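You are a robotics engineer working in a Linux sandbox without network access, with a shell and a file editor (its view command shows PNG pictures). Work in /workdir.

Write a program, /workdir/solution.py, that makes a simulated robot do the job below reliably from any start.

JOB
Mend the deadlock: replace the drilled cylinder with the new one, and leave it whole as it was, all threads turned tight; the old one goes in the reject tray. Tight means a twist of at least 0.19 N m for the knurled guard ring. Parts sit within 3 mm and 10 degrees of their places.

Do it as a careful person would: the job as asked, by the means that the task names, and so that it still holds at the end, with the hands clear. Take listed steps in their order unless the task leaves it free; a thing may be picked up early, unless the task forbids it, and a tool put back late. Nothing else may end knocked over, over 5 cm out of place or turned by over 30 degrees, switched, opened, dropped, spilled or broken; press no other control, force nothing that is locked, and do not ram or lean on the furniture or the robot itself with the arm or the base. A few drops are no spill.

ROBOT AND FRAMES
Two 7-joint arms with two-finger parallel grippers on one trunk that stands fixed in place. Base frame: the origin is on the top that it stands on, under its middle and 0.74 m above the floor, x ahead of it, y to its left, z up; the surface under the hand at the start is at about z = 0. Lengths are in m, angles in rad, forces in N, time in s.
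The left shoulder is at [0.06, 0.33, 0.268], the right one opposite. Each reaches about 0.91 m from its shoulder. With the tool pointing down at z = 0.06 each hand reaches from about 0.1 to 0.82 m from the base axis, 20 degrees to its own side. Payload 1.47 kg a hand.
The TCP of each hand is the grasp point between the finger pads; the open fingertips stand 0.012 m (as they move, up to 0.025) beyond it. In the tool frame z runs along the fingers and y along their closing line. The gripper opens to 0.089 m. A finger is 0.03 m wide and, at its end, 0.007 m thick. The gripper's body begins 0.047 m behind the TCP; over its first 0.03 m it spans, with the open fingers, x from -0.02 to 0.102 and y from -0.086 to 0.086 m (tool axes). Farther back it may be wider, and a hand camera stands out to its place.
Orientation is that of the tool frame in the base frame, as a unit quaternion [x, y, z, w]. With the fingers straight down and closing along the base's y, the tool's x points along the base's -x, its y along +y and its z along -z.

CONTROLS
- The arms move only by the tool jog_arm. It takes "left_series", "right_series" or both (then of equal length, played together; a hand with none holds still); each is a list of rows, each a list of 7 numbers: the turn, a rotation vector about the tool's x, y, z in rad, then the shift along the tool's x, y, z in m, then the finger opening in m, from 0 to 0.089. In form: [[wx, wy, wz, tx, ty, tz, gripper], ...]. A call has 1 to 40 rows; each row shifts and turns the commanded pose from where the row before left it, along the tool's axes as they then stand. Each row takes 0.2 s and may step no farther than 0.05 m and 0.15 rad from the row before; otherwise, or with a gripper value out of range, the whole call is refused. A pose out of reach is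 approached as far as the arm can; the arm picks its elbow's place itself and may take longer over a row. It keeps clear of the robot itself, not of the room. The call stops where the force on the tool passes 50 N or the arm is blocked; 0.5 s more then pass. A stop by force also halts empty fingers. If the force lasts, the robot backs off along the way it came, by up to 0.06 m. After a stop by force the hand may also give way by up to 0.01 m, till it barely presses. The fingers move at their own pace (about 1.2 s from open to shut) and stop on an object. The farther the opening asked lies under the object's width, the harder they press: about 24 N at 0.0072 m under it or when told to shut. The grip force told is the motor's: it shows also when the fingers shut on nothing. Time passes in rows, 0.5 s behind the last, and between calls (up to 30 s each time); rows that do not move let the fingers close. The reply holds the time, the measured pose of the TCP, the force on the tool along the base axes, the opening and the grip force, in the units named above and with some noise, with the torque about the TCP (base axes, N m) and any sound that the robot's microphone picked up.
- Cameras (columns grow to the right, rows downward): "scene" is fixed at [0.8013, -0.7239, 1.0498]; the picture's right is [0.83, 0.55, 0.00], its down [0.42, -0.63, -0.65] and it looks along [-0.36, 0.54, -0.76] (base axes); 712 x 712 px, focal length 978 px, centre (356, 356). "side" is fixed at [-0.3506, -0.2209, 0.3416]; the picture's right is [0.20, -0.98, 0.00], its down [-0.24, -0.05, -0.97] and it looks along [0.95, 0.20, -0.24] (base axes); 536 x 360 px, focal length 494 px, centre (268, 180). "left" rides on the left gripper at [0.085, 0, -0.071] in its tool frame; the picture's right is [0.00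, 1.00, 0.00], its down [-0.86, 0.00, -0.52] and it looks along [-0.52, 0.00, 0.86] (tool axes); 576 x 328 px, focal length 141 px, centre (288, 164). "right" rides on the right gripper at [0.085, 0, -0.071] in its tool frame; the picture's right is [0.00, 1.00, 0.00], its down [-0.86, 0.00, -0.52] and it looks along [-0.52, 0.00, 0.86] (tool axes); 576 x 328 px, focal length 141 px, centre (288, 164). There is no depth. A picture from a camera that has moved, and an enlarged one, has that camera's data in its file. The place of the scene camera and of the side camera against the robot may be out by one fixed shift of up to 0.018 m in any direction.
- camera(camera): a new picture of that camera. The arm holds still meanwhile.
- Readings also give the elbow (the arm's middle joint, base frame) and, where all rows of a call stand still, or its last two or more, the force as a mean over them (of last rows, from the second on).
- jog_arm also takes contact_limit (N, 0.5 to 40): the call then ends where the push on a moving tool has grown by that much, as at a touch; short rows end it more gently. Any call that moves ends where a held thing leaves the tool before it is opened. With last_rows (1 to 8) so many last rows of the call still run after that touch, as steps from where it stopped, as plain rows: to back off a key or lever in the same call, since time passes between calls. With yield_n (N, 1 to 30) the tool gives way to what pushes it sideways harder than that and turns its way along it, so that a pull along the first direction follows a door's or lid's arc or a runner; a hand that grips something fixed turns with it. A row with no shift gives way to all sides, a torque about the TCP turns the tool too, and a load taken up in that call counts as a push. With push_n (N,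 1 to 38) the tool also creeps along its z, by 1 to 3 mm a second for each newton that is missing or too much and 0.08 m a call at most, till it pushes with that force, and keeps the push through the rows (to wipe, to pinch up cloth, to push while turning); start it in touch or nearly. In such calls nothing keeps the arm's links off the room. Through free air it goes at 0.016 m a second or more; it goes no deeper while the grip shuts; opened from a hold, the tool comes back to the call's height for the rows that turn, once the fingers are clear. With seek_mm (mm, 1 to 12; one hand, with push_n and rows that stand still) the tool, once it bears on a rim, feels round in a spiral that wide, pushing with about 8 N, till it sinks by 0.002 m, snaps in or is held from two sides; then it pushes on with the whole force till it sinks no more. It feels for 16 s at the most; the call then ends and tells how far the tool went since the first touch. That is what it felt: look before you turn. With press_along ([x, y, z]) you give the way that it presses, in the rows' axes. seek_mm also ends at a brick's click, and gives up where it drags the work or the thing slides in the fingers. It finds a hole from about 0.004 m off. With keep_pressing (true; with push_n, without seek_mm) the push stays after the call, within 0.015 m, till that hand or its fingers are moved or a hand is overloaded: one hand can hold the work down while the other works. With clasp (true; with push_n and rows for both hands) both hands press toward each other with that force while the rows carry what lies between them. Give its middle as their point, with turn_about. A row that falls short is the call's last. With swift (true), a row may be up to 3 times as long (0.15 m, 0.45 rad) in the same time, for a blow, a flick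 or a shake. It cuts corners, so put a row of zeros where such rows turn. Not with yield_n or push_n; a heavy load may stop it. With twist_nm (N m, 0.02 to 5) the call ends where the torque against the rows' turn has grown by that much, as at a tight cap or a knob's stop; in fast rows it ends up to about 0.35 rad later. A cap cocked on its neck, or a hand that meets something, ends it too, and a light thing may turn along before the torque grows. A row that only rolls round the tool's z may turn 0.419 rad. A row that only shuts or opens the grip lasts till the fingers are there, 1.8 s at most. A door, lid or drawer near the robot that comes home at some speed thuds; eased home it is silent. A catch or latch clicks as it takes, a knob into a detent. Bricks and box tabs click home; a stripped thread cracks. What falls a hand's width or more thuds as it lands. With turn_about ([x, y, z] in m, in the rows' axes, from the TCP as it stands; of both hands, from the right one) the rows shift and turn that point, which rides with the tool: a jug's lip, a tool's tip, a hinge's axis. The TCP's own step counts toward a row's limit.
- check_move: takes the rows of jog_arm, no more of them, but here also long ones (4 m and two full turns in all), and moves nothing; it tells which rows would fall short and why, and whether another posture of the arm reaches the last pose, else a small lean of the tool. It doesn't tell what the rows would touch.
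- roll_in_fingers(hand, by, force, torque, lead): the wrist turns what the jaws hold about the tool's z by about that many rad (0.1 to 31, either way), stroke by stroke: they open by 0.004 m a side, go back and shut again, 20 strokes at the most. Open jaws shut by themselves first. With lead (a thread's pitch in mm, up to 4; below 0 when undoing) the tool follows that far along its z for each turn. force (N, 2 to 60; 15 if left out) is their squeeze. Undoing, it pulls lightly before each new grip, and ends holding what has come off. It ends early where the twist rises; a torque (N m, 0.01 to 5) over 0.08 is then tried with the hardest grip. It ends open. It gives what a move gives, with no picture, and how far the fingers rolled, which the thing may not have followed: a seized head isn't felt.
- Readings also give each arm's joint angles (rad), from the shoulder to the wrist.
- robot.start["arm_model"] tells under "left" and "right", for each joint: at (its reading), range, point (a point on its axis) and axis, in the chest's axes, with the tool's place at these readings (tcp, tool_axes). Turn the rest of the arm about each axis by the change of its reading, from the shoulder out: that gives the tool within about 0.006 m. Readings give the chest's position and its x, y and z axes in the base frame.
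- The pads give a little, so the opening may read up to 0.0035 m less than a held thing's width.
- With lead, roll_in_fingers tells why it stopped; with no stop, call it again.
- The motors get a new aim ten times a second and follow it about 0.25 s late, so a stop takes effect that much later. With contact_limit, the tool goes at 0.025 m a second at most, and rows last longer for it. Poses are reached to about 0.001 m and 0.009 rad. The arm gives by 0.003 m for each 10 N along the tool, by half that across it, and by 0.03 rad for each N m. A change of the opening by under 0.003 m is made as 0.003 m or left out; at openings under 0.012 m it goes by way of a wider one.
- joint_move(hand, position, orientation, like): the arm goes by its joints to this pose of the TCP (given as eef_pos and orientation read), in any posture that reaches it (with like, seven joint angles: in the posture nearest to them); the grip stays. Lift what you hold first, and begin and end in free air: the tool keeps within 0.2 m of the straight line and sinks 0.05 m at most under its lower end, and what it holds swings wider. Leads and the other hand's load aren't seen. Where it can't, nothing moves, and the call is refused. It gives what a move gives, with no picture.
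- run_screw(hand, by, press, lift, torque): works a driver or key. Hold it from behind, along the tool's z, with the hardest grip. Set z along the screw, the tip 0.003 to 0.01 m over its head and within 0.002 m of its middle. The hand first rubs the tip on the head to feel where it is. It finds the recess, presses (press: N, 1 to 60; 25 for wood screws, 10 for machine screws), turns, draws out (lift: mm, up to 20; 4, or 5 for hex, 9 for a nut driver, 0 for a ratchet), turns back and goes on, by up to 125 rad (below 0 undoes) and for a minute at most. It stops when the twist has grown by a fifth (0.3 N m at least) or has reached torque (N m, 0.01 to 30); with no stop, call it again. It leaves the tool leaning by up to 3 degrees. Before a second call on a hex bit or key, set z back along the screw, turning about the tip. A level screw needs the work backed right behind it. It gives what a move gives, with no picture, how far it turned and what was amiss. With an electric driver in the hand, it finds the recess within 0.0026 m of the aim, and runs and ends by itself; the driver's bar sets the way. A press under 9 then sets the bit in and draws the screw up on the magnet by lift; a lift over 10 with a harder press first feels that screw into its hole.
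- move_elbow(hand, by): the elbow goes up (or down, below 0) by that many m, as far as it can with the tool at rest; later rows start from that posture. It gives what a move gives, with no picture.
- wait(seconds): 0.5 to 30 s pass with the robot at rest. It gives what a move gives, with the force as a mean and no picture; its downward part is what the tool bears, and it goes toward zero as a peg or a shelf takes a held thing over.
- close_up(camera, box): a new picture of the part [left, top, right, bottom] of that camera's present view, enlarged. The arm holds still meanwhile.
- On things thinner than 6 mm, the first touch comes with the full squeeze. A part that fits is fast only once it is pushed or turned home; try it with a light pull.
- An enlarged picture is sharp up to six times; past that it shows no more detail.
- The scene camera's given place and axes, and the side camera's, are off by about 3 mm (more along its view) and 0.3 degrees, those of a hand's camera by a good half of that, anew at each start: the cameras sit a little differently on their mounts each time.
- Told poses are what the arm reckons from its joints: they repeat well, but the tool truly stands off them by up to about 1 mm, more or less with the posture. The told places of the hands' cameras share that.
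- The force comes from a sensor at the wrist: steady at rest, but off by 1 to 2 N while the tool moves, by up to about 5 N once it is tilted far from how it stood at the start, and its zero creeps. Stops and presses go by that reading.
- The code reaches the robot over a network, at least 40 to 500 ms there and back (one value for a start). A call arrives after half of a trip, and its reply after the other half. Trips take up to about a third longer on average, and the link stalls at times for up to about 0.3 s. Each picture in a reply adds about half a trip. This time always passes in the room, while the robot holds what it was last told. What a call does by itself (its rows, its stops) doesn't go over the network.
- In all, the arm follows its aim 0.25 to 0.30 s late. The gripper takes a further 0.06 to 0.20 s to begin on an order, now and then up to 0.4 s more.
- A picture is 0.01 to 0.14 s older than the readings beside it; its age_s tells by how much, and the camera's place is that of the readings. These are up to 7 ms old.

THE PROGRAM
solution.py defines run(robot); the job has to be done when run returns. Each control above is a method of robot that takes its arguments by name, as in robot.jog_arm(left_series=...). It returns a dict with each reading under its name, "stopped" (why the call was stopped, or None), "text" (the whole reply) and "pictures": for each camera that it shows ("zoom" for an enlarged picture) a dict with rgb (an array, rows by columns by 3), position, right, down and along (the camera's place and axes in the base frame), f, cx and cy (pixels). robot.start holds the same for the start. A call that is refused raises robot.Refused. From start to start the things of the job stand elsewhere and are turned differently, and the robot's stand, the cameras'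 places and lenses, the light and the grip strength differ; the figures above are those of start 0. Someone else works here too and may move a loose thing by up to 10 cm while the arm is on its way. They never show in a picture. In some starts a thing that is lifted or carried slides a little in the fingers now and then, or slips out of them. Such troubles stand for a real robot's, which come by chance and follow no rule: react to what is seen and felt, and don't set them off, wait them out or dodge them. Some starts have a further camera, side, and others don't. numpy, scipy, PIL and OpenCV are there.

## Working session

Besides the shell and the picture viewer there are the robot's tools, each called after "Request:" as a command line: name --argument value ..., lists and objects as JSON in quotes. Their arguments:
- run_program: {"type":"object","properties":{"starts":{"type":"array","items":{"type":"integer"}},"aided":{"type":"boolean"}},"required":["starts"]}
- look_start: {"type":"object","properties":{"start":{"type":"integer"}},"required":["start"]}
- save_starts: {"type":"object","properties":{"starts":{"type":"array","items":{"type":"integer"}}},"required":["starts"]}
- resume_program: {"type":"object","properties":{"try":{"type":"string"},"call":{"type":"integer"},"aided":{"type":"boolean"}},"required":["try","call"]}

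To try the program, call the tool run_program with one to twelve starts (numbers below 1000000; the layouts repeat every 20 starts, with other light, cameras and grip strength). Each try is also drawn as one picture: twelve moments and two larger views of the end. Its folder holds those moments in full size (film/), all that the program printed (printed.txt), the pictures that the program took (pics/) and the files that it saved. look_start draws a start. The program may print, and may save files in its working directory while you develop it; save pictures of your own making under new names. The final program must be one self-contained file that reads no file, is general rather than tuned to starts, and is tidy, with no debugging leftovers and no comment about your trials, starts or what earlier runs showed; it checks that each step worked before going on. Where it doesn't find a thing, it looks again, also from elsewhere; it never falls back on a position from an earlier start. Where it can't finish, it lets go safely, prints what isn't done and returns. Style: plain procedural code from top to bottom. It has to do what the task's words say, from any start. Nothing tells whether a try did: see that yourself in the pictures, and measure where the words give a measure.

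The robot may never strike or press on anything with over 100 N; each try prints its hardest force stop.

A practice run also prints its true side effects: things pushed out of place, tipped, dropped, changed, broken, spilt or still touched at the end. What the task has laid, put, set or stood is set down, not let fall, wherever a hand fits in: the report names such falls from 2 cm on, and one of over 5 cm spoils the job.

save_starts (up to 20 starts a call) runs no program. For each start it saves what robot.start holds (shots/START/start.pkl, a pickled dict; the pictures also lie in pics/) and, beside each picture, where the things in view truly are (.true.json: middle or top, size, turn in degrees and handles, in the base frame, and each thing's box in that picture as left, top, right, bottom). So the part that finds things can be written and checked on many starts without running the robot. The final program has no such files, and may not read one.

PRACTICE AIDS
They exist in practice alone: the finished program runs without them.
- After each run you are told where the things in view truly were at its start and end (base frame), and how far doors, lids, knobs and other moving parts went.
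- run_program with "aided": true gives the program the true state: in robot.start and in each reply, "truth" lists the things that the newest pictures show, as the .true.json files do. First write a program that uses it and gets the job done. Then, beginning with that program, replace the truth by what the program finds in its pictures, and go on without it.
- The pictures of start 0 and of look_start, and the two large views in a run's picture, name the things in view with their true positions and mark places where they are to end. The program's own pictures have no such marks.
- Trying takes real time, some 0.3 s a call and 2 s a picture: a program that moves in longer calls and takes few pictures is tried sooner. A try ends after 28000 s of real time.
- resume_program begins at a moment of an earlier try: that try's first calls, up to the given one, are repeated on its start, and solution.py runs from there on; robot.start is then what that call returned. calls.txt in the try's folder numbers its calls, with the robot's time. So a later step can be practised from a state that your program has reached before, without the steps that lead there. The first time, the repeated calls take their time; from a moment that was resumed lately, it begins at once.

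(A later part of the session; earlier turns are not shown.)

View /workdir/pics/scenes_8.png

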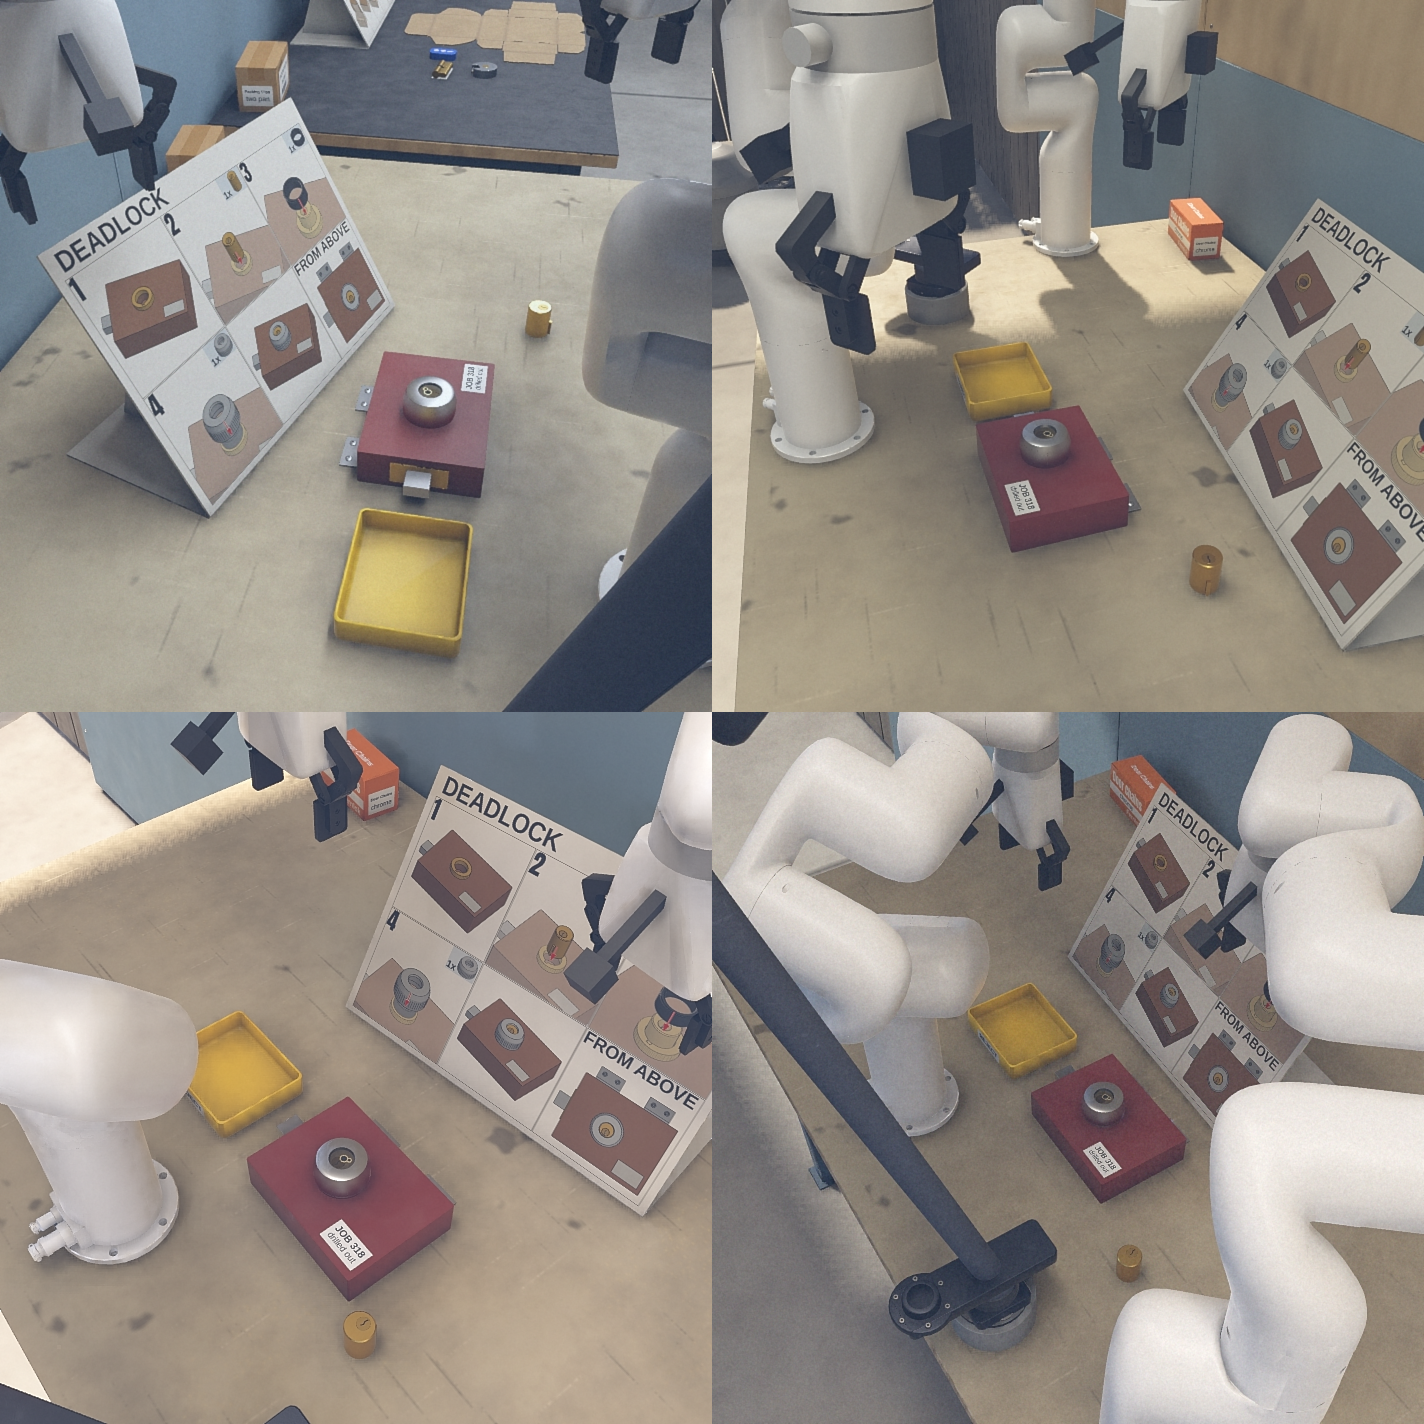

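View /workdir/pics/scenes_12.png

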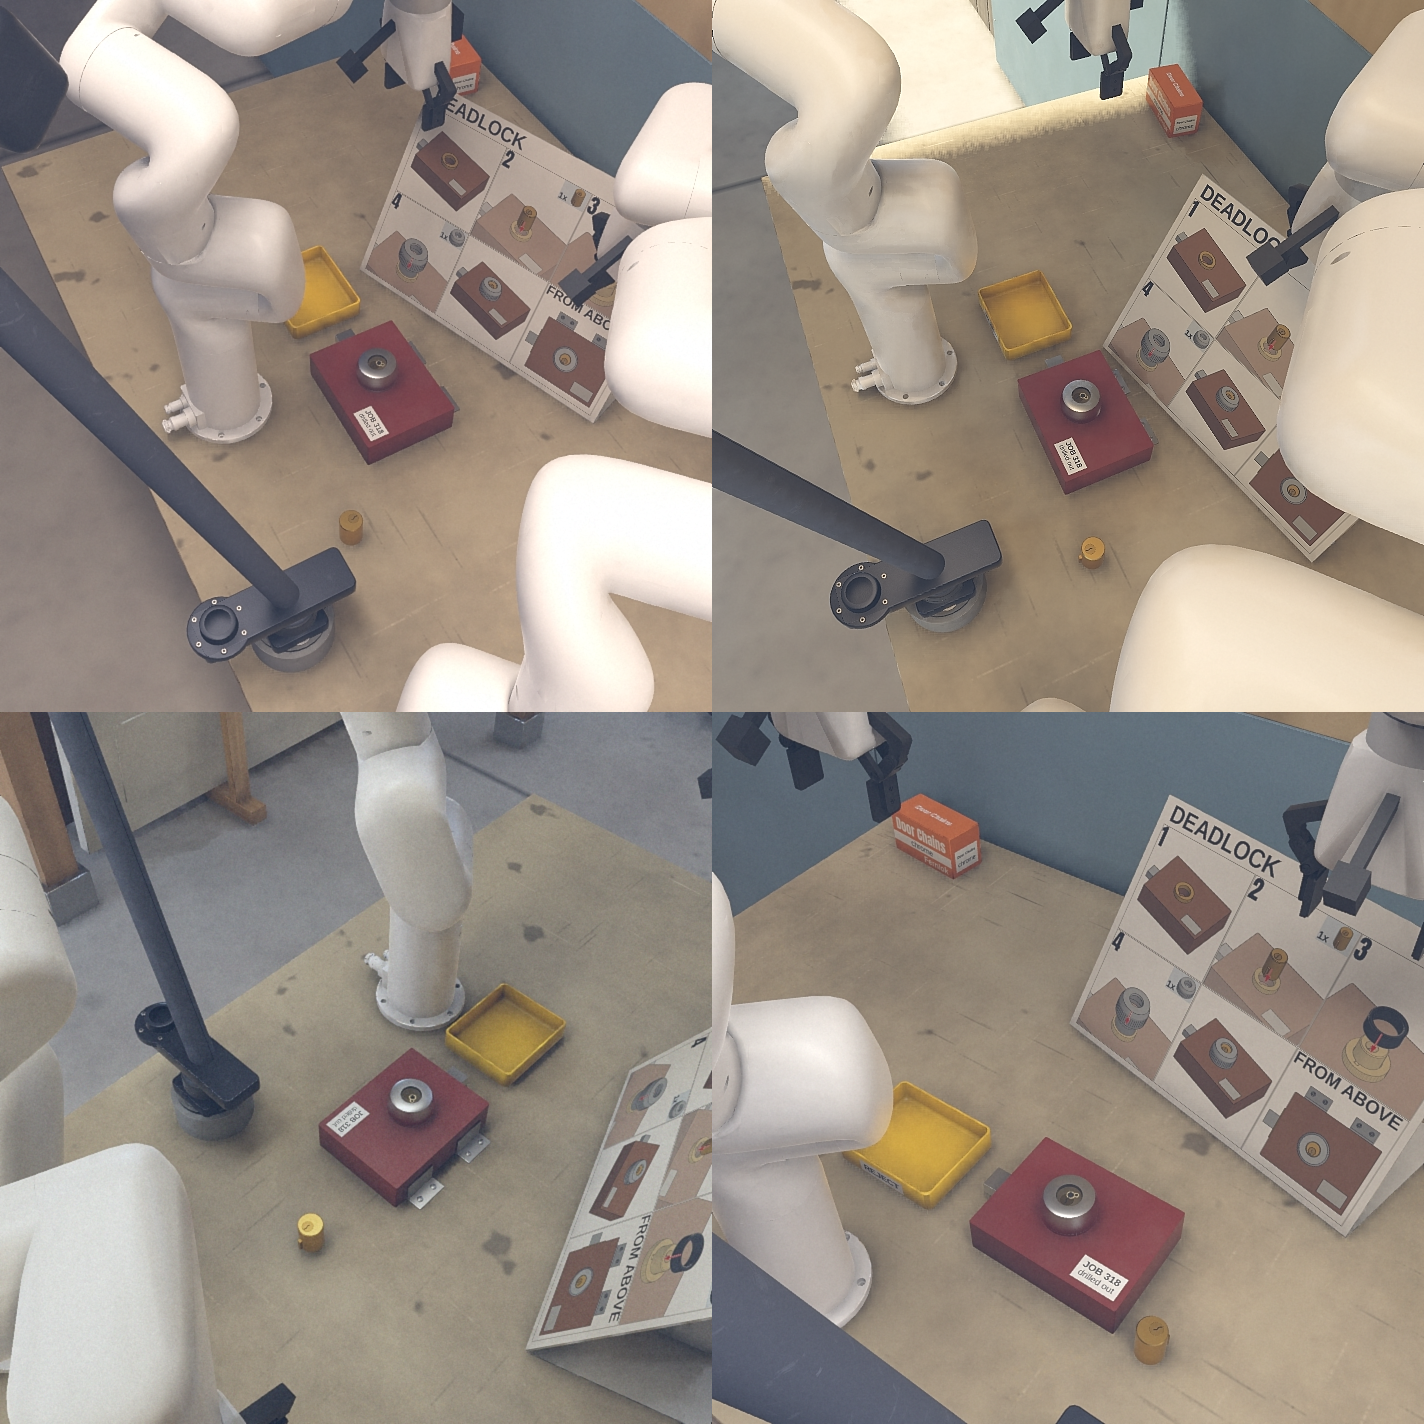

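```bash
mkdir -p /workdir/dev; cd /workdir; cat > dev/base.py <<'EOF'
import numpy as np, cv2
from scipy.spatial.transform import Rotation as Rot

def down(yaw):
    """Tool pointing down; the hand camera looks ahead along the heading yaw."""
    return Rot.from_euler('z', yaw).as_matrix() @ np.diag([-1.0, 1.0, -1.0])

class S: pass
def pose(r, h):
    return np.array(r[h+'_eef_pos']), Rot.from_quat(r[h+'_orientation']).as_matrix()

def rows_to(p0,R0,p1,R1,g,step=0.03,turn=0.12):
    rv=Rot.from_matrix(R0.T@R1).as_rotvec()
    n=int(max(1,np.ceil(np.linalg.norm(p1-p0)/step),np.ceil(np.linalg.norm(rv)/turn)))
    rows=[];R=R0
    for i in range(n):
        rows.append([*(rv/n),*(R.T@(p1-p0)/n),g]); R=R@Rot.from_rotvec(rv/n).as_matrix()
    return [[float(v) for v in r] for r in rows]

def go(robot,h,p,R,g,step=0.03,**k):
    p0,R0=pose(S.r,h)
    rows=rows_to(p0,R0,np.array(p,float),R,g,step)
    for i in range(0,len(rows),40):
        S.r=robot.jog_arm(**{h+'_series':rows[i:i+40]},**k)
    p2,R2=pose(S.r,h)
    print('go',h,np.round(p,4),'->',p2,'err',np.round((p2-p)*1000,1),np.round(Rot.from_matrix(R2@R.T).as_rotvec(),3),S.r['stopped'],'F',S.r[h+'_ft_force'],'w',S.r[h+'_grip_width'],'q',S.r[h+'_joint angles'])
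    return S.r

def project(c,P):
    d=np.asarray(P,float)-c['position']
    z=d@c['along']
    return np.stack([c['cx']+c['f']*(d@c['right'])/z,c['cy']+c['f']*(d@c['down'])/z],-1)

def zoom(robot,cam,c,P,half):
    u,v=project(c,P)
    H,W=c['rgb'].shape[:2]
    box=[int(max(0,u-half)),int(max(0,v-half)),int(min(W,u+half)),int(min(H,v+half))]
    r=robot.close_up(camera=cam,box=box)
    z=r['pictures']['zoom']
    print('zoom',cam,box,z['rgb'].shape,z['f'],z['cx'],z['cy'])
    return z
def truth(r,name):
    t=r['truth']
    t=t['things'] if isinstance(t,dict) else t
    for x in t:
        if x['name']==name: return x
EOF
cat dev/base.py > solution.py; cat >> solution.py <<'EOF'
def run(robot):
    S.r=robot.start
    print(S.r['truth'])
    c=S.r['pictures']['scene']
    for box in ([370,140,712,510],[480,200,600,330],[590,230,712,370],[380,260,500,400],[540,350,690,500],[400,160,530,290]):
        r=robot.close_up(camera='scene',box=box)
        print(r['text'], r['pictures']['zoom']['rgb'].shape)
    ring=np.array(truth(robot.start,'knurled guard ring')['centre'])
    cyl=np.array(truth(robot.start,'new cylinder')['centre'])
    zoom(robot,'scene',c,ring,50)
    zoom(robot,'scene',c,cyl,50)
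    r=go(robot,'right',[ring[0],ring[1],0.25],down(0),0.089)
    print(r['text'],list(r['pictures']))
    r=go(robot,'right',[ring[0],ring[1],0.11],down(0),0.089)
    c=robot.camera(camera='right')['pictures']['right']
    zoom(robot,'right',c,ring,48)
    r=go(robot,'right',[cyl[0],cyl[1],0.13],down(-0.6),0.089)
    r=go(robot,'right',[cyl[0],cyl[1],0.06],down(-0.6),0.089)
    c=robot.camera(camera='right')['pictures']['right']
    zoom(robot,'right',c,cyl,40)
    r=go(robot,'right',[cyl[0],cyl[1],0.13],down(-0.6),0.089)
EOF
```

```text
(no output)
```

Request:
run_program --starts '[3]' --aided true

```text
start 3: the program ran to its end; ended at 12 s after 17 calls; force stops 0; side effects: none; picture: runs/002_start3/film.png
truly, at the start (base frame, m): new cylinder middle [0.433, -0.316, 0.02], turned -38.0 degrees; knurled guard ring middle [0.283, -0.212, 0.059], turned -45.0 degrees; drilled cylinder middle [0.282, -0.213, 0.05], turned -45.0 degrees; door scrap top [0.138, -0.074, 0.004], turned -45.0 degrees; leaflet middle [0.491, -0.012, 0.133], turned -35.0 degrees
truly, at the end (base frame, m): new cylinder middle [0.433, -0.316, 0.02], turned -38.0 degrees; knurled guard ring middle [0.283, -0.212, 0.059], turned -45.0 degrees; drilled cylinder middle [0.282, -0.213, 0.05], turned -45.0 degrees; door scrap top [0.138, -0.074, 0.004], turned -45.0 degrees; leaflet middle [0.491, -0.012, 0.133], turned -35.0 degrees; reject tray middle [0.138, -0.074, 0.015], turned -45.0 degrees
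flet', 'centre': [0.491, -0.012, 0.133], 'size': [0.42, 0.193, 0.265], 'yaw': -35.0, 'tilt': 0, 'foot_top_z': [0.0, 0.265]}]
1.92 times; it has an f, cx and cy of its own (712, 712, 3)
5.48 times; it has an f, cx and cy of its own (712, 712, 3)
5.09 times; it has an f, cx and cy of its own (712, 712, 3)
5.09 times; it has an f, cx and cy of its own (712, 712, 3)
4.75 times; it has an f, cx and cy of its own (712, 712, 3)
5.48 times; it has an f, cx and cy of its own (712, 712, 3)
zoom scene [286, 379, 386, 479] (712, 712, 3) 6964.1 498.4 -163.8
zoom scene [396, 485, 496, 585] (712, 712, 3) 6964.1 -284.8 -918.5
go right [ 0.283 -0.212  0.25 ] -> [ 0.2824 -0.2115  0.2492] err [-0.6  0.5 -0.8] [-0.004  0.    -0.002] None F [-0.2, 0.1, 0.1] w 0.0888 q [-0.639, -1.208, 0.728, 2.571, 0.67, 1.649, 2.873]
time_s: 4.5
left_eef_pos: [0.4617, -0.0333, 0.3523]
left_orientation: [0.0, 1.0, -0.001, 0.0]
left_ft_force: [-0.1, 0.0, 0.0]
left_wrist_torque: [0.01, -0.02, 0.0]
left_grip_width: 0.0888
left_gripper_force: 0.1
left_joint angles: [0.658, 0.234, 0.093, 1.393, -0.021, 1.513, -2.393]
left_elbow: [0.151, 0.2529, 0.5409]
right_eef_pos: [0.2824, -0.2115, 0.2492]
right_orientation: [0.001, 1.0, -0.002, 0.0]
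right_ft_force: [-0.2, 0.1, 0.1]
right_wrist_torque: [-0.01, -0.04, 0.0]
right_grip_width: 0.0888
right_gripper_force: 0.1
right_joint angles: [-0.639, -1.208, 0.728, 2.571, 0.67, 1.649, 2.873]
right_elbow: [-0.128, -0.1472, 0.409]
right joints allow a turn about the tool's z of: [0.349, -6.283]
chest position: [0.0, 0.0001, 0.268]
chest axes: [[1.0, 0.0, 0.0], [0.0, 1.0, 0.0], [0.0, 0.0, 1.0]] []
go right [ 0.283 -0.212  0.11 ] -> [ 0.2835 -0.212   0.1105] err [0.5 0.  0.5] [-0.002  0.002 -0.002] None F [-0.2, 0.0, 0.3] w 0.0888 q [-0.576, -1.185, 1.103, 2.85, 1.018, 1.33, 2.834]
zoom right [240, 125, 336, 221] (328, 576, 3) 483.1 288.0 133.2
go right [ 0.433 -0.316  0.13 ] -> [ 0.4335 -0.316   0.1301] err [0.5 0.  0.1] [0.004 0.005 0.001] None F [-0.1, 0.1, -0.1] w 0.0888 q [-1.426, -0.911, 1.337, 2.449, 0.963, 1.215, 3.044]
go right [ 0.433 -0.316  0.06 ] -> [ 0.4332 -0.316   0.0596] err [ 0.2  0.  -0.4] [ 0.003 -0.005  0.003] None F [0.0, 0.2, 0.0] w 0.0888 q [-1.531, -0.89, 1.581, 2.499, 1.133, 1.035, 2.974]
zoom right [247, 139, 327, 219] (328, 576, 3) 579.7 292.1 102.5
go right [ 0.433 -0.316  0.13 ] -> [ 0.4325 -0.3157  0.1307] err [-0.5  0.3  0.7] [-0.003 -0.003 -0.005] None F [-0.1, 0.1, -0.6] w 0.0888 q [-1.405, -0.899, 1.328, 2.457, 0.955, 1.196, 3.058]
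```

```bash
cd /workdir; ls runs/002_start3 runs/002_start3/*/; cat runs/002_start3/calls.txt; head -c 1500 runs/002_start3/printed.txt
```

```text
runs/002_start3:
calls.txt
film
film.png
pics
printed.txt
solution.py

runs/002_start3/film/:
00_0s.png
01_0s.png
02_6s.png
03_6s.png
04_6s.png
05_6s.png
06_12s.png
07_12s.png
08_12s.png
09_12s.png
10_12s.png
11_12s.png

runs/002_start3/pics/:
000_left.json
000_left.png
000_right.json
000_right.png
000_scene.json
000_scene.png
000_side.json
000_side.png
001_zoom.json
001_zoom.png
002_zoom.json
002_zoom.png
003_zoom.json
003_zoom.png
004_zoom.json
004_zoom.png
005_zoom.json
005_zoom.png
006_zoom.json
006_zoom.png
007_zoom.json
007_zoom.png
008_zoom.json
008_zoom.png
012_right.json
012_right.png
013_zoom.json
013_zoom.png
016_right.json
016_right.png
017_zoom.json
017_zoom.png
1 0.2 s close_up
2 0.4 s close_up
3 0.7 s close_up
4 0.9 s close_up
5 1.1 s close_up
6 1.4 s close_up
7 1.6 s close_up
8 1.8 s close_up
9 4.5 s jog_arm
10 6.2 s jog_arm
11 6.3 s camera
12 6.5 s close_up
13 8.6 s jog_arm
14 9.9 s jog_arm
15 10.0 s camera
16 10.2 s close_up
17 11.5 s jog_arm
[{'name': 'new cylinder', 'centre': [0.433, -0.316, 0.02], 'size': [0.029, 0.032, 0.04], 'yaw': -38.0, 'tilt': 0, 'foot_top_z': [0.0, 0.04]}, {'name': 'knurled guard ring', 'centre': [0.283, -0.212, 0.059], 'size': [0.057, 0.057, 0.029], 'yaw': -45.0, 'tilt': 0, 'foot_top_z': [0.044, 0.073]}, {'name': 'drilled cylinder', 'centre': [0.282, -0.213, 0.05], 'size': [0.029, 0.032, 0.04], 'yaw': -45.0, 'tilt': 0, 'foot_top_z': [0.03, 0.07]}, {'name': 'door scrap', 'top': [0.138, -0.074, 0.004], 'size': [0.124, 0.104], 'yaw': -45.0}, {'name': 'leaflet', 'centre': [0.491, -0.012, 0.133], 'size': [0.42, 0.193, 0.265], 'yaw': -35.0, 'tilt': 0, 'foot_top_z': [0.0, 0.265]}]
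1.92 times; it has an f, cx and cy of its own (712, 712, 3)
5.48 times; it has an f, cx and cy of its own (712, 712, 3)
5.09 times; it has an f, cx and cy of its own (712, 712, 3)
5.09 times; it has an f, cx and cy of its own (712, 712, 3)
4.75 times; it has an f, cx and cy of its own (712, 712, 3)
5.48 times; it has an f, cx and cy of its own (712, 712, 3)
zoom scene [286, 379, 386, 479] (712, 712, 3) 6964.1 498.4 -163.8
zoom scene [396, 485, 496, 585] (712, 712, 3) 6964.1 -284.8 -918.5
go right [ 0.283 -0.212  0.25 ] -> [ 0.2824 -0.2115  0.2492] err [-0.6  0.5 -0.8] [-0.004  0.    -0.002] None F [-0.2, 0.1, 0.1] w 0.0888 q [-0.639, -1.208, 0.728, 2.571, 0.67, 1.649, 2.873]
time_s: 4.5
left_eef_pos: [0.4617, -0.0333, 0.3523]
left_orientation: [0.0, 1.0, -0.001, 0.0]
left_ft_force: [-0.1, 0.0, 0.0]
left_wrist_torque: 
```

```bash
cd /workdir; cat > dev/mont.py <<'EOF'
import sys
from PIL import Image, ImageDraw
def mont(files,out,cols=2,scale=1.0,label=True):
    ims=[Image.open(f).convert('RGB') for f in files]
    w=int(max(i.width for i in ims)*scale);h=int(max(i.height for i in ims)*scale)
    rows=(len(ims)+cols-1)//cols
    W=Image.new('RGB',(w*cols,h*rows))
    for k,i in enumerate(ims):
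        i=i.resize((int(i.width*scale),int(i.height*scale)),Image.LANCZOS)
        if label: ImageDraw.Draw(i).text((3,3),'/'.join(files[k].split('/')[-3:]).replace('/pics',''),fill=(0,255,0))
        W.paste(i,((k%cols)*w,(k//cols)*h))
    W.save(out)
if __name__=='__main__':
    mont(sys.argv[4:],sys.argv[1],int(sys.argv[2]),float(sys.argv[3]))
EOF
P=runs/002_start3/pics; python3 dev/mont.py pics/m.png 3 0.75 $P/002_zoom.png $P/003_zoom.png $P/004_zoom.png $P/005_zoom.png $P/007_zoom.png $P/008_zoom.png;  python3 dev/mont.py pics/m2.png 2 1 $P/012_right.png $P/013_zoom.png $P/016_right.png $P/017_zoom.png
```

```text
(no output)
```

View /workdir/pics/m.png

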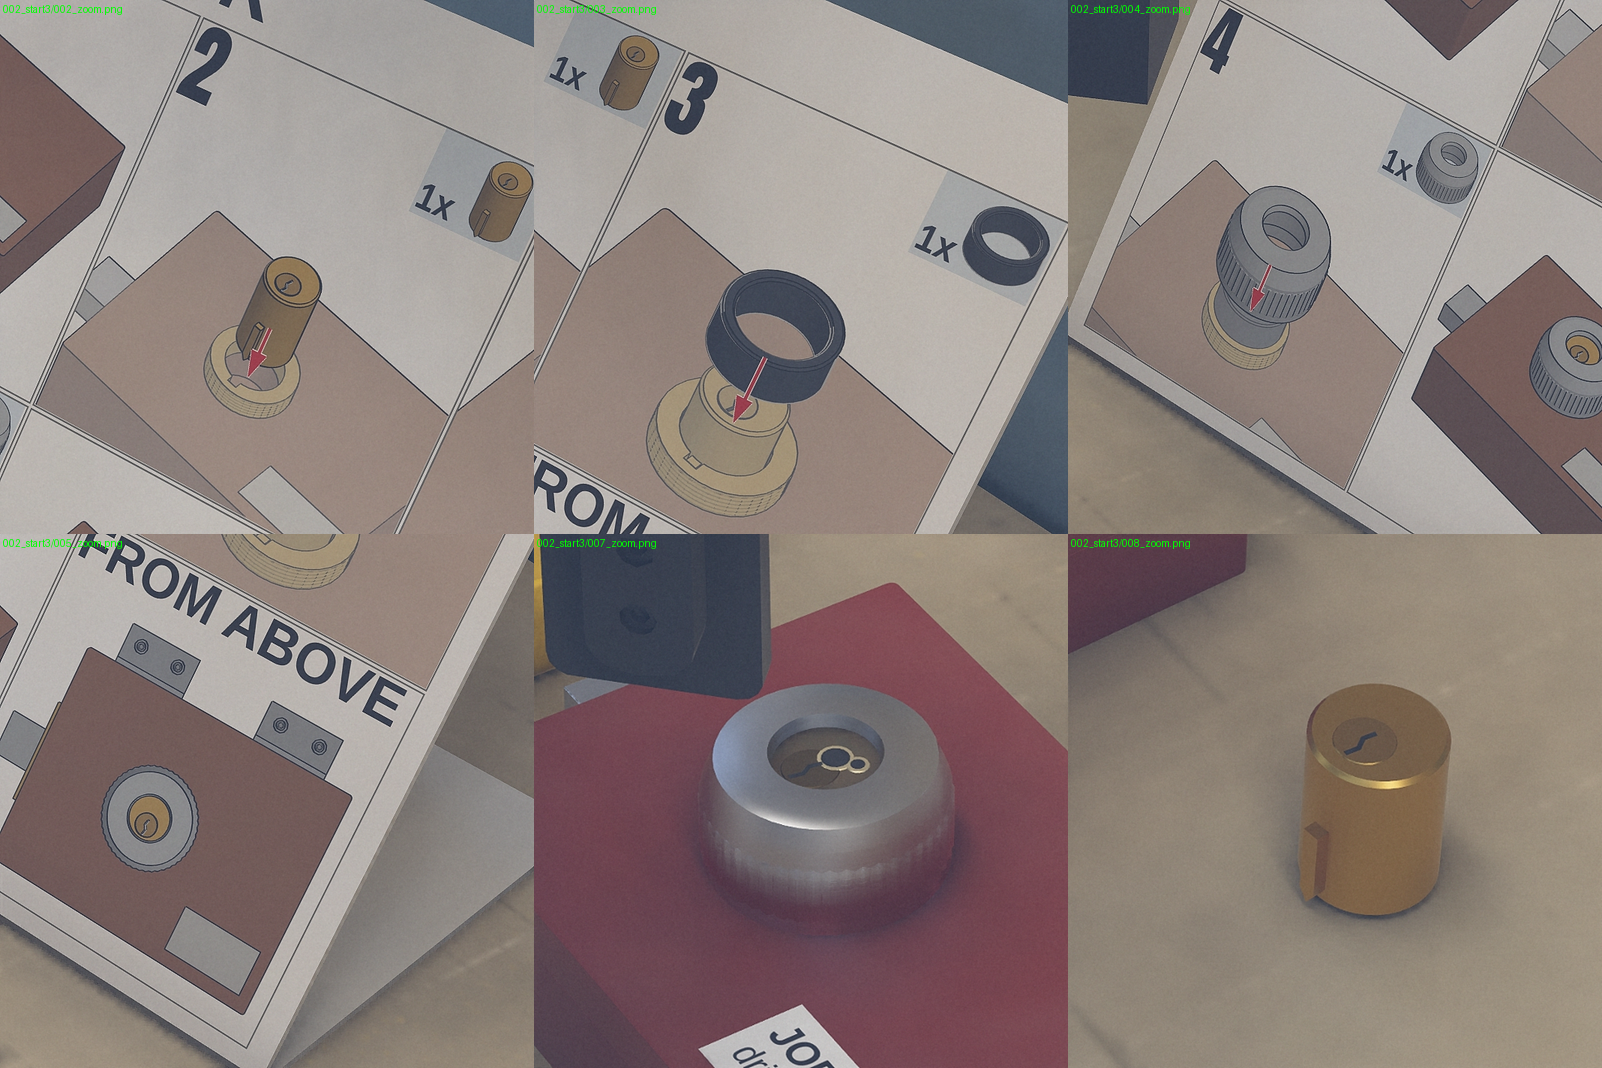

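View /workdir/pics/m2.png

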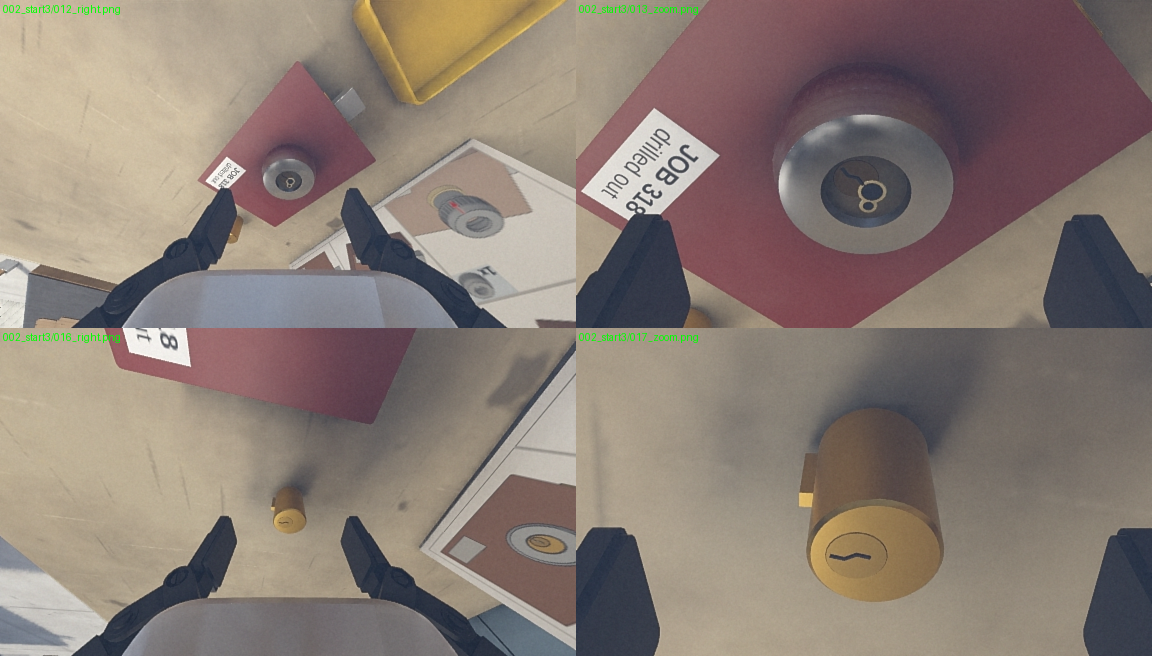

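```bash
cd /workdir; cat dev/base.py > solution.py; cat >> solution.py <<'EOF'
def show(robot,h):
    r=robot.camera(camera=h)
    for t in r['truth']:
        if t['name'] not in('leaflet','door scrap','reject tray','new cylinder'): print('   ',t)
    return r['pictures'][h]
def run(robot):
    S.r=robot.start
    h='right'
    ring=np.array([0.28284,-0.21213,0.059])
    Y=np.pi/4
    r=go(robot,h,[ring[0],ring[1],0.25],down(Y),0.089)
    r=go(robot,h,[ring[0],ring[1],0.11],down(Y),0.075)
    r=go(robot,h,[ring[0],ring[1],0.070],down(Y),0.075,step=0.01)
    c=show(robot,h)
    zoom(robot,h,c,ring,48)
    for k in range(6):
        r=robot.roll_in_fingers(hand=h,by=-3.14,force=30,torque=1.0,lead=-2.0)
        S.r=r
        print(k,[l for l in r['text'].split('\n') if not l.startswith(('left','chest'))])
        print([k for k in r if not k.startswith(('left','right'))])
        c=show(robot,h)
        zoom(robot,'scene',robot.start['pictures']['scene'],ring,60)
        if r[h+'_gripper_force']>5: break
EOF
```

```text
(no output)
```

Request:
run_program --starts '[3]' --aided true

```text
start 3: the program ran to its end; ended at 110 s after 23 calls; force stops 0; side effects: none; picture: runs/003_start3/film.png
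truly, at the start (base frame, m): new cylinder middle [0.433, -0.316, 0.02], turned -38.0 degrees; knurled guard ring middle [0.283, -0.212, 0.059], turned -45.0 degrees; drilled cylinder middle [0.282, -0.213, 0.05], turned -45.0 degrees; door scrap top [0.138, -0.074, 0.004], turned -45.0 degrees; leaflet middle [0.491, -0.012, 0.133], turned -35.0 degrees
truly, at the end (base frame, m): new cylinder middle [0.433, -0.316, 0.02], turned -38.0 degrees; hardened steel collar middle [0.283, -0.212, 0.061], turned -45.0 degrees; knurled guard ring middle [0.283, -0.212, 0.063], turned -47.0 degrees; drilled cylinder middle [0.282, -0.213, 0.05], turned -45.0 degrees; door scrap top [0.138, -0.074, 0.004], turned -45.0 degrees; reject tray middle [0.138, -0.074, 0.015], turned -45.0 degrees; leaflet middle [0.491, -0.012, 0.133], turned -35.0 degrees
': [0.283, -0.212, 0.062], 'size': [0.057, 0.057, 0.029], 'yaw': -46.0, 'tilt': 0, 'foot_top_z': [0.047, 0.076]}
    {'name': 'drilled cylinder', 'centre': [0.282, -0.213, 0.05], 'size': [0.029, 0.032, 0.04], 'yaw': -45.0, 'tilt': 0, 'foot_top_z': [0.03, 0.07]}
zoom scene [276, 369, 396, 489] (712, 712, 3) 5803.4 474.7 -77.1
4 ['time_s: 89.6', 'right_eef_pos: [0.2821, -0.213, 0.0737]', 'right_orientation: [-0.379, 0.926, -0.001, -0.001]', 'right_ft_force: [-0.1, 0.1, 0.2]', 'right_mean force: [-0.06, 0.18, 0.01]', 'right_wrist_torque: [-0.01, -0.01, 0.0]', 'right_grip_width: 0.0711', 'right_gripper_force: 0.1', 'right_joint angles: [1.002, -0.557, -0.639, 2.971, -0.513, 0.705, -3.072]', 'right_elbow: [0.0221, -0.4471, 0.5391]', 'fingers rolled: -3.142', 'strokes: 2']
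['stopped', 'text', 'time_s', 'chest position', 'chest axes', 'fingers rolled', 'strokes', 'truth', 'pictures']
    {'name': 'hardened steel collar', 'centre': [0.283, -0.212, 0.061], 'size': [0.04, 0.04, 0.015], 'yaw': -45.0, 'tilt': 0, 'foot_top_z': [0.053, 0.068]}
    {'name': 'knurled guard ring', 'centre': [0.283, -0.212, 0.062], 'size': [0.057, 0.057, 0.029], 'yaw': 133.0, 'tilt': 0, 'foot_top_z': [0.048, 0.077]}
    {'name': 'drilled cylinder', 'centre': [0.282, -0.213, 0.05], 'size': [0.029, 0.032, 0.04], 'yaw': -45.0, 'tilt': 0, 'foot_top_z': [0.03, 0.07]}
zoom scene [276, 369, 396, 489] (712, 712, 3) 5803.4 474.7 -77.1
5 ['time_s: 110.0', 'right_eef_pos: [0.2836, -0.2115, 0.0745]', 'right_orientation: [-0.38, 0.925, -0.002, -0.001]', 'right_ft_force: [-0.3, 0.3, 0.0]', 'right_mean force: [-0.32, 0.29, 0.05]', 'right_wrist_torque: [-0.04, -0.05, 0.0]', 'right_grip_width: 0.0711', 'right_gripper_force: 0.1', 'right_joint angles: [1.03, -0.557, -0.667, 2.962, -0.531, 0.71, -3.06]', 'right_elbow: [0.026, -0.4489, 0.5388]', 'fingers rolled: -3.142', 'strokes: 2']
['stopped', 'text', 'time_s', 'chest position', 'chest axes', 'fingers rolled', 'strokes', 'truth', 'pictures']
    {'name': 'hardened steel collar', 'centre': [0.283, -0.212, 0.061], 'size': [0.04, 0.04, 0.015], 'yaw': -45.0, 'tilt': 0, 'foot_top_z': [0.053, 0.068]}
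    {'name': 'knurled guard ring', 'centre': [0.283, -0.212, 0.063], 'size': [0.057, 0.057, 0.029], 'yaw': -47.0, 'tilt': 0, 'foot_top_z': [0.049, 0.078]}
    {'name': 'drilled cylinder', 'centre': [0.282, -0.213, 0.05], 'size': [0.029, 0.032, 0.04], 'yaw': -45.0, 'tilt': 0, 'foot_top_z': [0.03, 0.07]}
zoom scene [276, 369, 396, 489] (712, 712, 3) 5803.4 474.7 -77.1
```

```bash
cd /workdir; cut -c1-700 runs/003_start3/printed.txt; ls runs/003_start3/pics
```

```text
go right [ 0.2828 -0.2121  0.25  ] -> [ 0.2821 -0.2117  0.2498] err [-0.7  0.4 -0.2] [-0.001 -0.003  0.002] None F [-0.2, 0.4, 0.1] w 0.0888 q [-0.403, -1.052, 0.623, 2.599, 0.532, 1.506, 2.258]
go right [ 0.2828 -0.2121  0.11  ] -> [ 0.2829 -0.2127  0.1095] err [ 0.1 -0.6 -0.5] [-0.003  0.003  0.003] None F [-0.1, -0.2, 0.1] w 0.0748 q [-0.374, -0.916, 0.944, 2.885, 0.813, 1.084, 2.218]
go right [ 0.2828 -0.2121  0.07  ] -> [ 0.283  -0.2119  0.0698] err [ 0.2  0.2 -0.2] [-0.002  0.004 -0.006] None F [0.0, 0.3, 0.3] w 0.0748 q [-0.412, -0.782, 1.089, 2.923, 0.92, 0.902, 2.203]
    {'name': 'knurled guard ring', 'centre': [0.283, -0.212, 0.059], 'size': [0.057, 0.057, 0.029], 'yaw': -45.0, 'tilt': 0, 'foot_top_z': [0.044, 0.073]}
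    {'name': 'drilled cylinder', 'centre': [0.282, -0.213, 0.05], 'size': [0.029, 0.032, 0.04], 'yaw': -45.0, 'tilt': 0, 'foot_top_z': [0.03, 0.07]}
zoom right [240, 154, 336, 250] (328, 576, 3) 483.1 288.0 34.2
0 ['time_s: 17.5', 'right_eef_pos: [0.2822, -0.2127, 0.0712]', 'right_orientation: [0.926, 0.377, 0.0, 0.0]', 'right_ft_force: [0.0, 0.0, -0.2]', 'right_mean force: [-0.12, 0.1, -0.07]', 'right_wrist_torque: [0.01, -0.01, 0.0]', 'right_grip_width: 0.0711', 'right_gripper_force: 0.1', 'right_joint angles: [0.138, -0.503, 0.438, 2.986, 0.346, 0.644, -0.527]', 'right_elbow: [-0.041, -0.322, 0.548]', 'fingers rolled: -3.142', 'strokes: 2']
['stopped', 'text', 'time_s', 'chest position', 'chest axes', 'fingers rolled', 'strokes', 'truth', 'pictures']
    {'name': 'knurled guard ring', 'centre': [0.283, -0.212, 0.059], 'size': [0.057, 0.057, 0.029], 'yaw': 134.0, 'tilt': 0, 'foot_top_z': [0.045, 0.074]}
    {'name': 'drilled cylinder', 'centre': [0.282, -0.213, 0.05], 'size': [0.029, 0.032, 0.04], 'yaw': -45.0, 'tilt': 0, 'foot_top_z': [0.03, 0.07]}
zoom scene [276, 369, 396, 489] (712, 712, 3) 5803.4 474.7 -77.1
1 ['time_s: 28.9', 'right_eef_pos: [0.2833, -0.2115, 0.0721]', 'right_orientation: [-0.378, 0.926, 0.0, -0.001]', 'right_ft_force: [0.0, 0.0, -0.1]', 'right_mean force: [-0.12, 0.06, 0.01]', 'right_wrist_torque: [0.0, 0.0, 0.0]', 'right_grip_width: 0.0711', 'right_gripper_force: 0.1', 'right_joint angles: [1.026, -0.548, -0.67, 2.965, -0.529, 0.695, -3.061]', 'right_elbow: [0.027, -0.4471, 0.5401]', 'fingers rolled: -3.142', 'strokes: 2']
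['stopped', 'text', 'time_s', 'chest position', 'chest axes', 'fingers rolled', 'strokes', 'truth', 'pictures']
    {'name': 'knurled guard ring', 'centre': [0.283, -0.212, 0.06], 'size': [0.057, 0.057, 0.029], 'yaw': -46.0, 'tilt': 0, 'foot_top_z': [0.046, 0.075]}
    {'name': 'drilled cylinder', 'centre': [0.282, -0.213, 0.05], 'size': [0.029, 0.032, 0.04], 'yaw': -45.0, 'tilt': 0, 'foot_top_z': [0.03, 0.07]}
zoom scene [276, 369, 396, 489] (712, 712, 3) 5803.4 474.7 -77.1
2 ['time_s: 49.2', 'right_eef_pos: [0.2819, -0.2129, 0.0728]', 'right_orientation: [-0.379, 0.926, -0.001, 0.0]', 'right_ft_force: [0.0, 0.0, 0.0]', 'right_mean force: [0.03, 0.11, -0.04]', 'right_wrist_torque: [0.0, 0.01, -0.01]', 'right_grip_width: 0.0711', 'right_gripper_force: 0.1', 'right_joint angles: [1.002, -0.552, -0.642, 2.972, -0.517, 0.696, -3.072]', 'right_elbow: [0.0231, -0.446, 0.54]', 'fingers rolled: -3.142', 'strokes: 2']
['stopped', 'text', 'time_s', 'chest position', 'chest axes', 'fingers rolled', 'strokes', 'truth', 'pictures']
    {'name': 'hardened steel collar', 'centre': [0.283, -0.212, 0.061], 'size': [0.04, 0.04, 0.015], 'yaw': -45.0, 'tilt': 0, 'foot_top_z': [0.053, 0.068]}
    {'name': 'knurled guard ring', 'centre': [0.283, -0.212, 0.061], 'size': [0.057, 0.057, 0.029], 'yaw': 134.0, 'tilt': 0, 'foot_top_z': [0.046, 0.076]}
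    {'name': 'drilled cylinder', 'centre': [0.282, -0.213, 0.05], 'size': [0.029, 0.032, 0.04], 'yaw': -45.0, 'tilt': 0, 'foot_top_z': [0.03, 0.07]}
zoom scene [276, 369, 396, 489] (712, 712, 3) 5803.4 474.7 -77.1
3 ['time_s: 69.5', 'right_eef_pos: [0.2831, -0.2118, 0.073]', 'right_orientation: [-0.378, 0.926, 0.0, 0.0]', 'right_ft_force: [-0.2, -0.1, 0.2]', 'right_mean force: [-0.16, -0.03, 0.19]', 'right_wrist_torque: [0.02, -0.03, 0.0]', 'right_grip_width: 0.0711', 'right_gripper_force: 0.1', 'right_joint angles: [1.019, -0.555, -0.663, 2.967, -0.527, 0.698, -3.063]', 'right_elbow: [0.025, -0.4479, 0.5389]', 'fingers rolled: -3.142', 'strokes: 2']
['stopped', 'text', 'time_s', 'chest position', 'chest axes', 'fingers rolled', 'strokes', 'truth', 'pictures']
    {'name': 'hardened steel collar', 'centre': [0.283, -0.212, 0.061], 'size': [0.04, 0.04, 0.015], 'yaw': -45.0, 'tilt': 0, 'foot_top_z': [0.053, 0.068]}
    {'name': 'knurled guard ring', 'centre': [0.283, -0.212, 0.062], 'size': [0.057, 0.057, 0.029], 'yaw': -46.0, 'tilt': 0, 'foot_top_z': [0.047, 0.076]}
    {'name': 'drilled cylinder', 'centre': [0.282, -0.213, 0.05], 'size': [0.029, 0.032, 0.04], 'yaw': -45.0, 'tilt': 0, 'foot_top_z': [0.03, 0.07]}
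zoom scene [276, 369, 396, 489] (712, 712, 3) 5803.4 474.7 -77.1
4 ['time_s: 89.6', 'right_eef_pos: [0.2821, -0.213, 0.0737]', 'right_orientation: [-0.379, 0.926, -0.001, -0.001]', 'right_ft_force: [-0.1, 0.1, 0.2]', 'right_mean force: [-0.06, 0.18, 0.01]', 'right_wrist_torque: [-0.01, -0.01, 0.0]', 'right_grip_width: 0.0711', 'right_gripper_force: 0.1', 'right_joint angles: [1.002, -0.557, -0.639, 2.971, -0.513, 0.705, -3.072]', 'right_elbow: [0.0221, -0.4471, 0.5391]', 'fingers rolled: -3.142', 'strokes: 2']
['stopped', 'text', 'time_s', 'chest position', 'chest axes', 'fingers rolled', 'strokes', 'truth', 'pictures']
    {'name': 'hardened steel collar', 'centre': [0.283, -0.212, 0.061], 'size': [0.04, 0.04, 0.015], 'yaw': -45.0, 'tilt': 0, 'foot_top_z': [0.053, 0.068]}
    {'name': 'knurled guard ring', 'centre': [0.283, -0.212, 0.062], 'size': [0.057, 0.057, 0.029], 'yaw': 133.0, 'tilt': 0, 'foot_top_z': [0.048, 0.077]}
    {'name': 'drilled cylinder', 'centre': [0.282, -0.213, 0.05], 'size': [0.029, 0.032, 0.04], 'yaw': -45.0, 'tilt': 0, 'foot_top_z': [0.03, 0.07]}
zoom scene [276, 369, 396, 489] (712, 712, 3) 5803.4 474.7 -77.1
5 ['time_s: 110.0', 'right_eef_pos: [0.2836, -0.2115, 0.0745]', 'right_orientation: [-0.38, 0.925, -0.002, -0.001]', 'right_ft_force: [-0.3, 0.3, 0.0]', 'right_mean force: [-0.32, 0.29, 0.05]', 'right_wrist_torque: [-0.04, -0.05, 0.0]', 'right_grip_width: 0.0711', 'right_gripper_force: 0.1', 'right_joint angles: [1.03, -0.557, -0.667, 2.962, -0.531, 0.71, -3.06]', 'right_elbow: [0.026, -0.4489, 0.5388]', 'fingers rolled: -3.142', 'strokes: 2']
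['stopped', 'text', 'time_s', 'chest position', 'chest axes', 'fingers rolled', 'strokes', 'truth', 'pictures']
    {'name': 'hardened steel collar', 'centre': [0.283, -0.212, 0.061], 'size': [0.04, 0.04, 0.015], 'yaw': -45.0, 'tilt': 0, 'foot_top_z': [0.053, 0.068]}
    {'name': 'knurled guard ring', 'centre': [0.283, -0.212, 0.063], 'size': [0.057, 0.057, 0.029], 'yaw': -47.0, 'tilt': 0, 'foot_top_z': [0.049, 0.078]}
    {'name': 'drilled cylinder', 'centre': [0.282, -0.213, 0.05], 'size': [0.029, 0.032, 0.04], 'yaw': -45.0, 'tilt': 0, 'foot_top_z': [0.03, 0.07]}
zoom scene [276, 369, 396, 489] (712, 712, 3) 5803.4 474.7 -77.1
000_left.json
000_left.png
000_right.json
000_right.png
000_scene.json
000_scene.png
000_side.json
000_side.png
005_right.json
005_right.png
006_zoom.json
006_zoom.png
009_right.json
009_right.png
010_zoom.json
010_zoom.png
013_right.json
013_right.png
014_zoom.json
014_zoom.png
017_right.json
017_right.png
018_zoom.json
018_zoom.png
021_right.json
021_right.png
022_zoom.json
022_zoom.png
025_right.json
025_right.png
026_zoom.json
026_zoom.png
029_right.json
029_right.png
030_zoom.json
030_zoom.png
```

View /workdir/runs/003_start3/film.png

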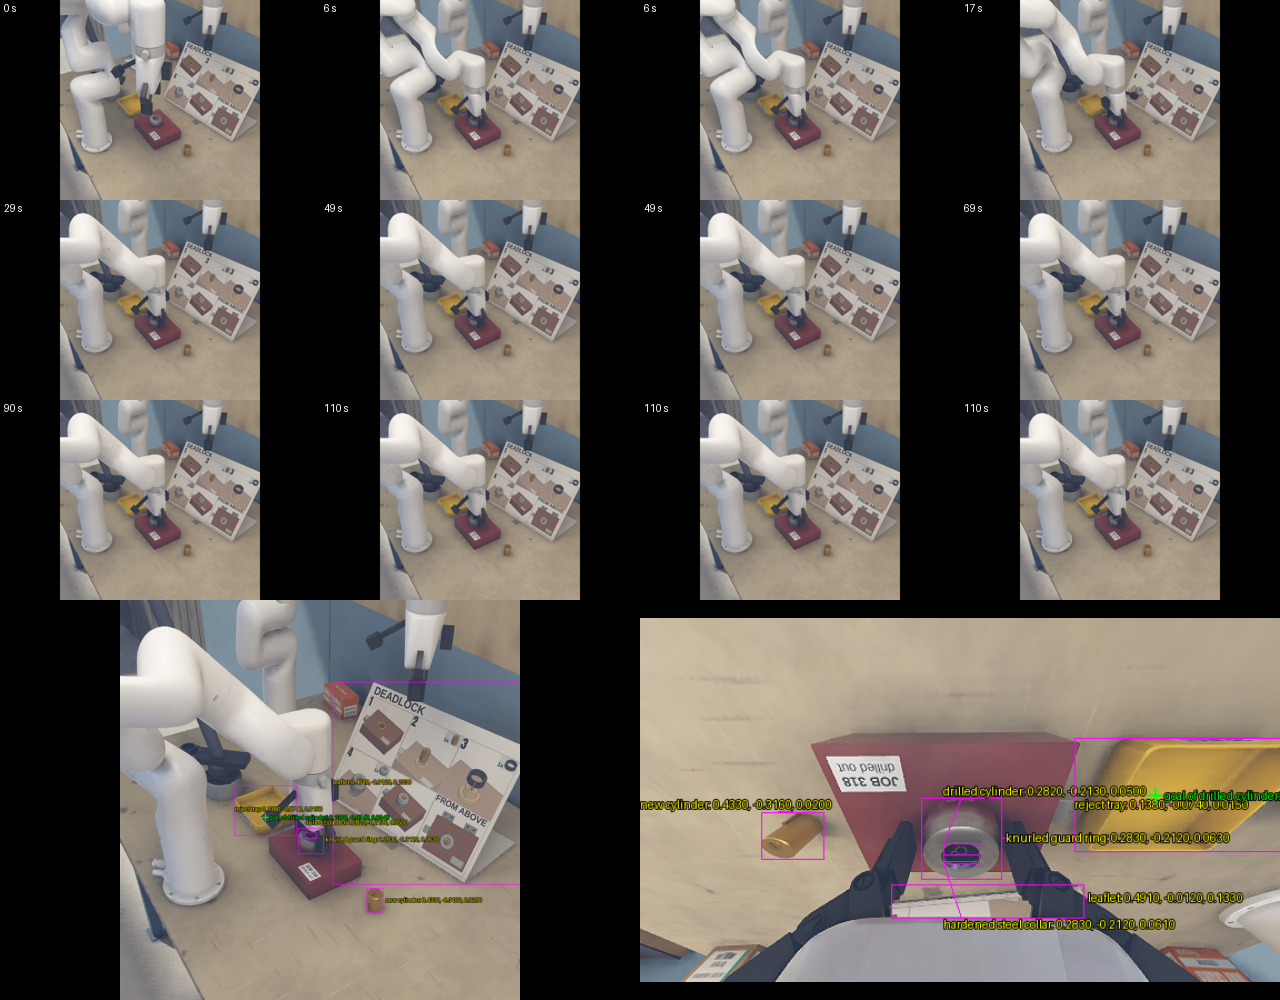

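```bash
cd /workdir; cat >> dev/base.py <<'EOF'
def show(robot,h,skip=('leaflet','door scrap','reject tray')):
    r=robot.camera(camera=h)
    for t in r.get('truth',[]):
        if t['name'] not in skip: print('   ',t['name'],t['centre'],t['yaw'],t['tilt'],t['foot_top_z'])
    return r['pictures'][h]
def brief(r,h):
    o='left' if h=='right' else 'right'
    print('   >',' | '.join(l for l in r['text'].split('\n') if not l.startswith((o,'chest'))))
def grip(robot,h,g,n=1):
    S.r=robot.jog_arm(**{h+'_series':[[0,0,0,0,0,0,g]]*n}); brief(S.r,h); return S.r
EOF
cat dev/base.py > solution.py; cat >> solution.py <<'EOF'
def run(robot):
    S.r=robot.start
    h='right'
    ring=np.array([0.28284,-0.21213,0.059])
    Y=np.pi/4
    sc=robot.camera(camera='scene')['pictures']['scene']
    for k in range(6):
        r=robot.roll_in_fingers(hand=h,by=-3.14,force=30,torque=1.0,lead=-1.5)
        S.r=r; brief(r,h)
        c=show(robot,h)
        if r[h+'_gripper_force']>5: break
    zoom(robot,'scene',sc,ring,60)
    p,R=pose(r,h)
    go(robot,h,p+[0,0,0.06],R,0.045,step=0.01)
    c=show(robot,h)
    zoom(robot,'scene',sc,ring+[0,0,0.03],60)
EOF
```

```text
(no output)
```

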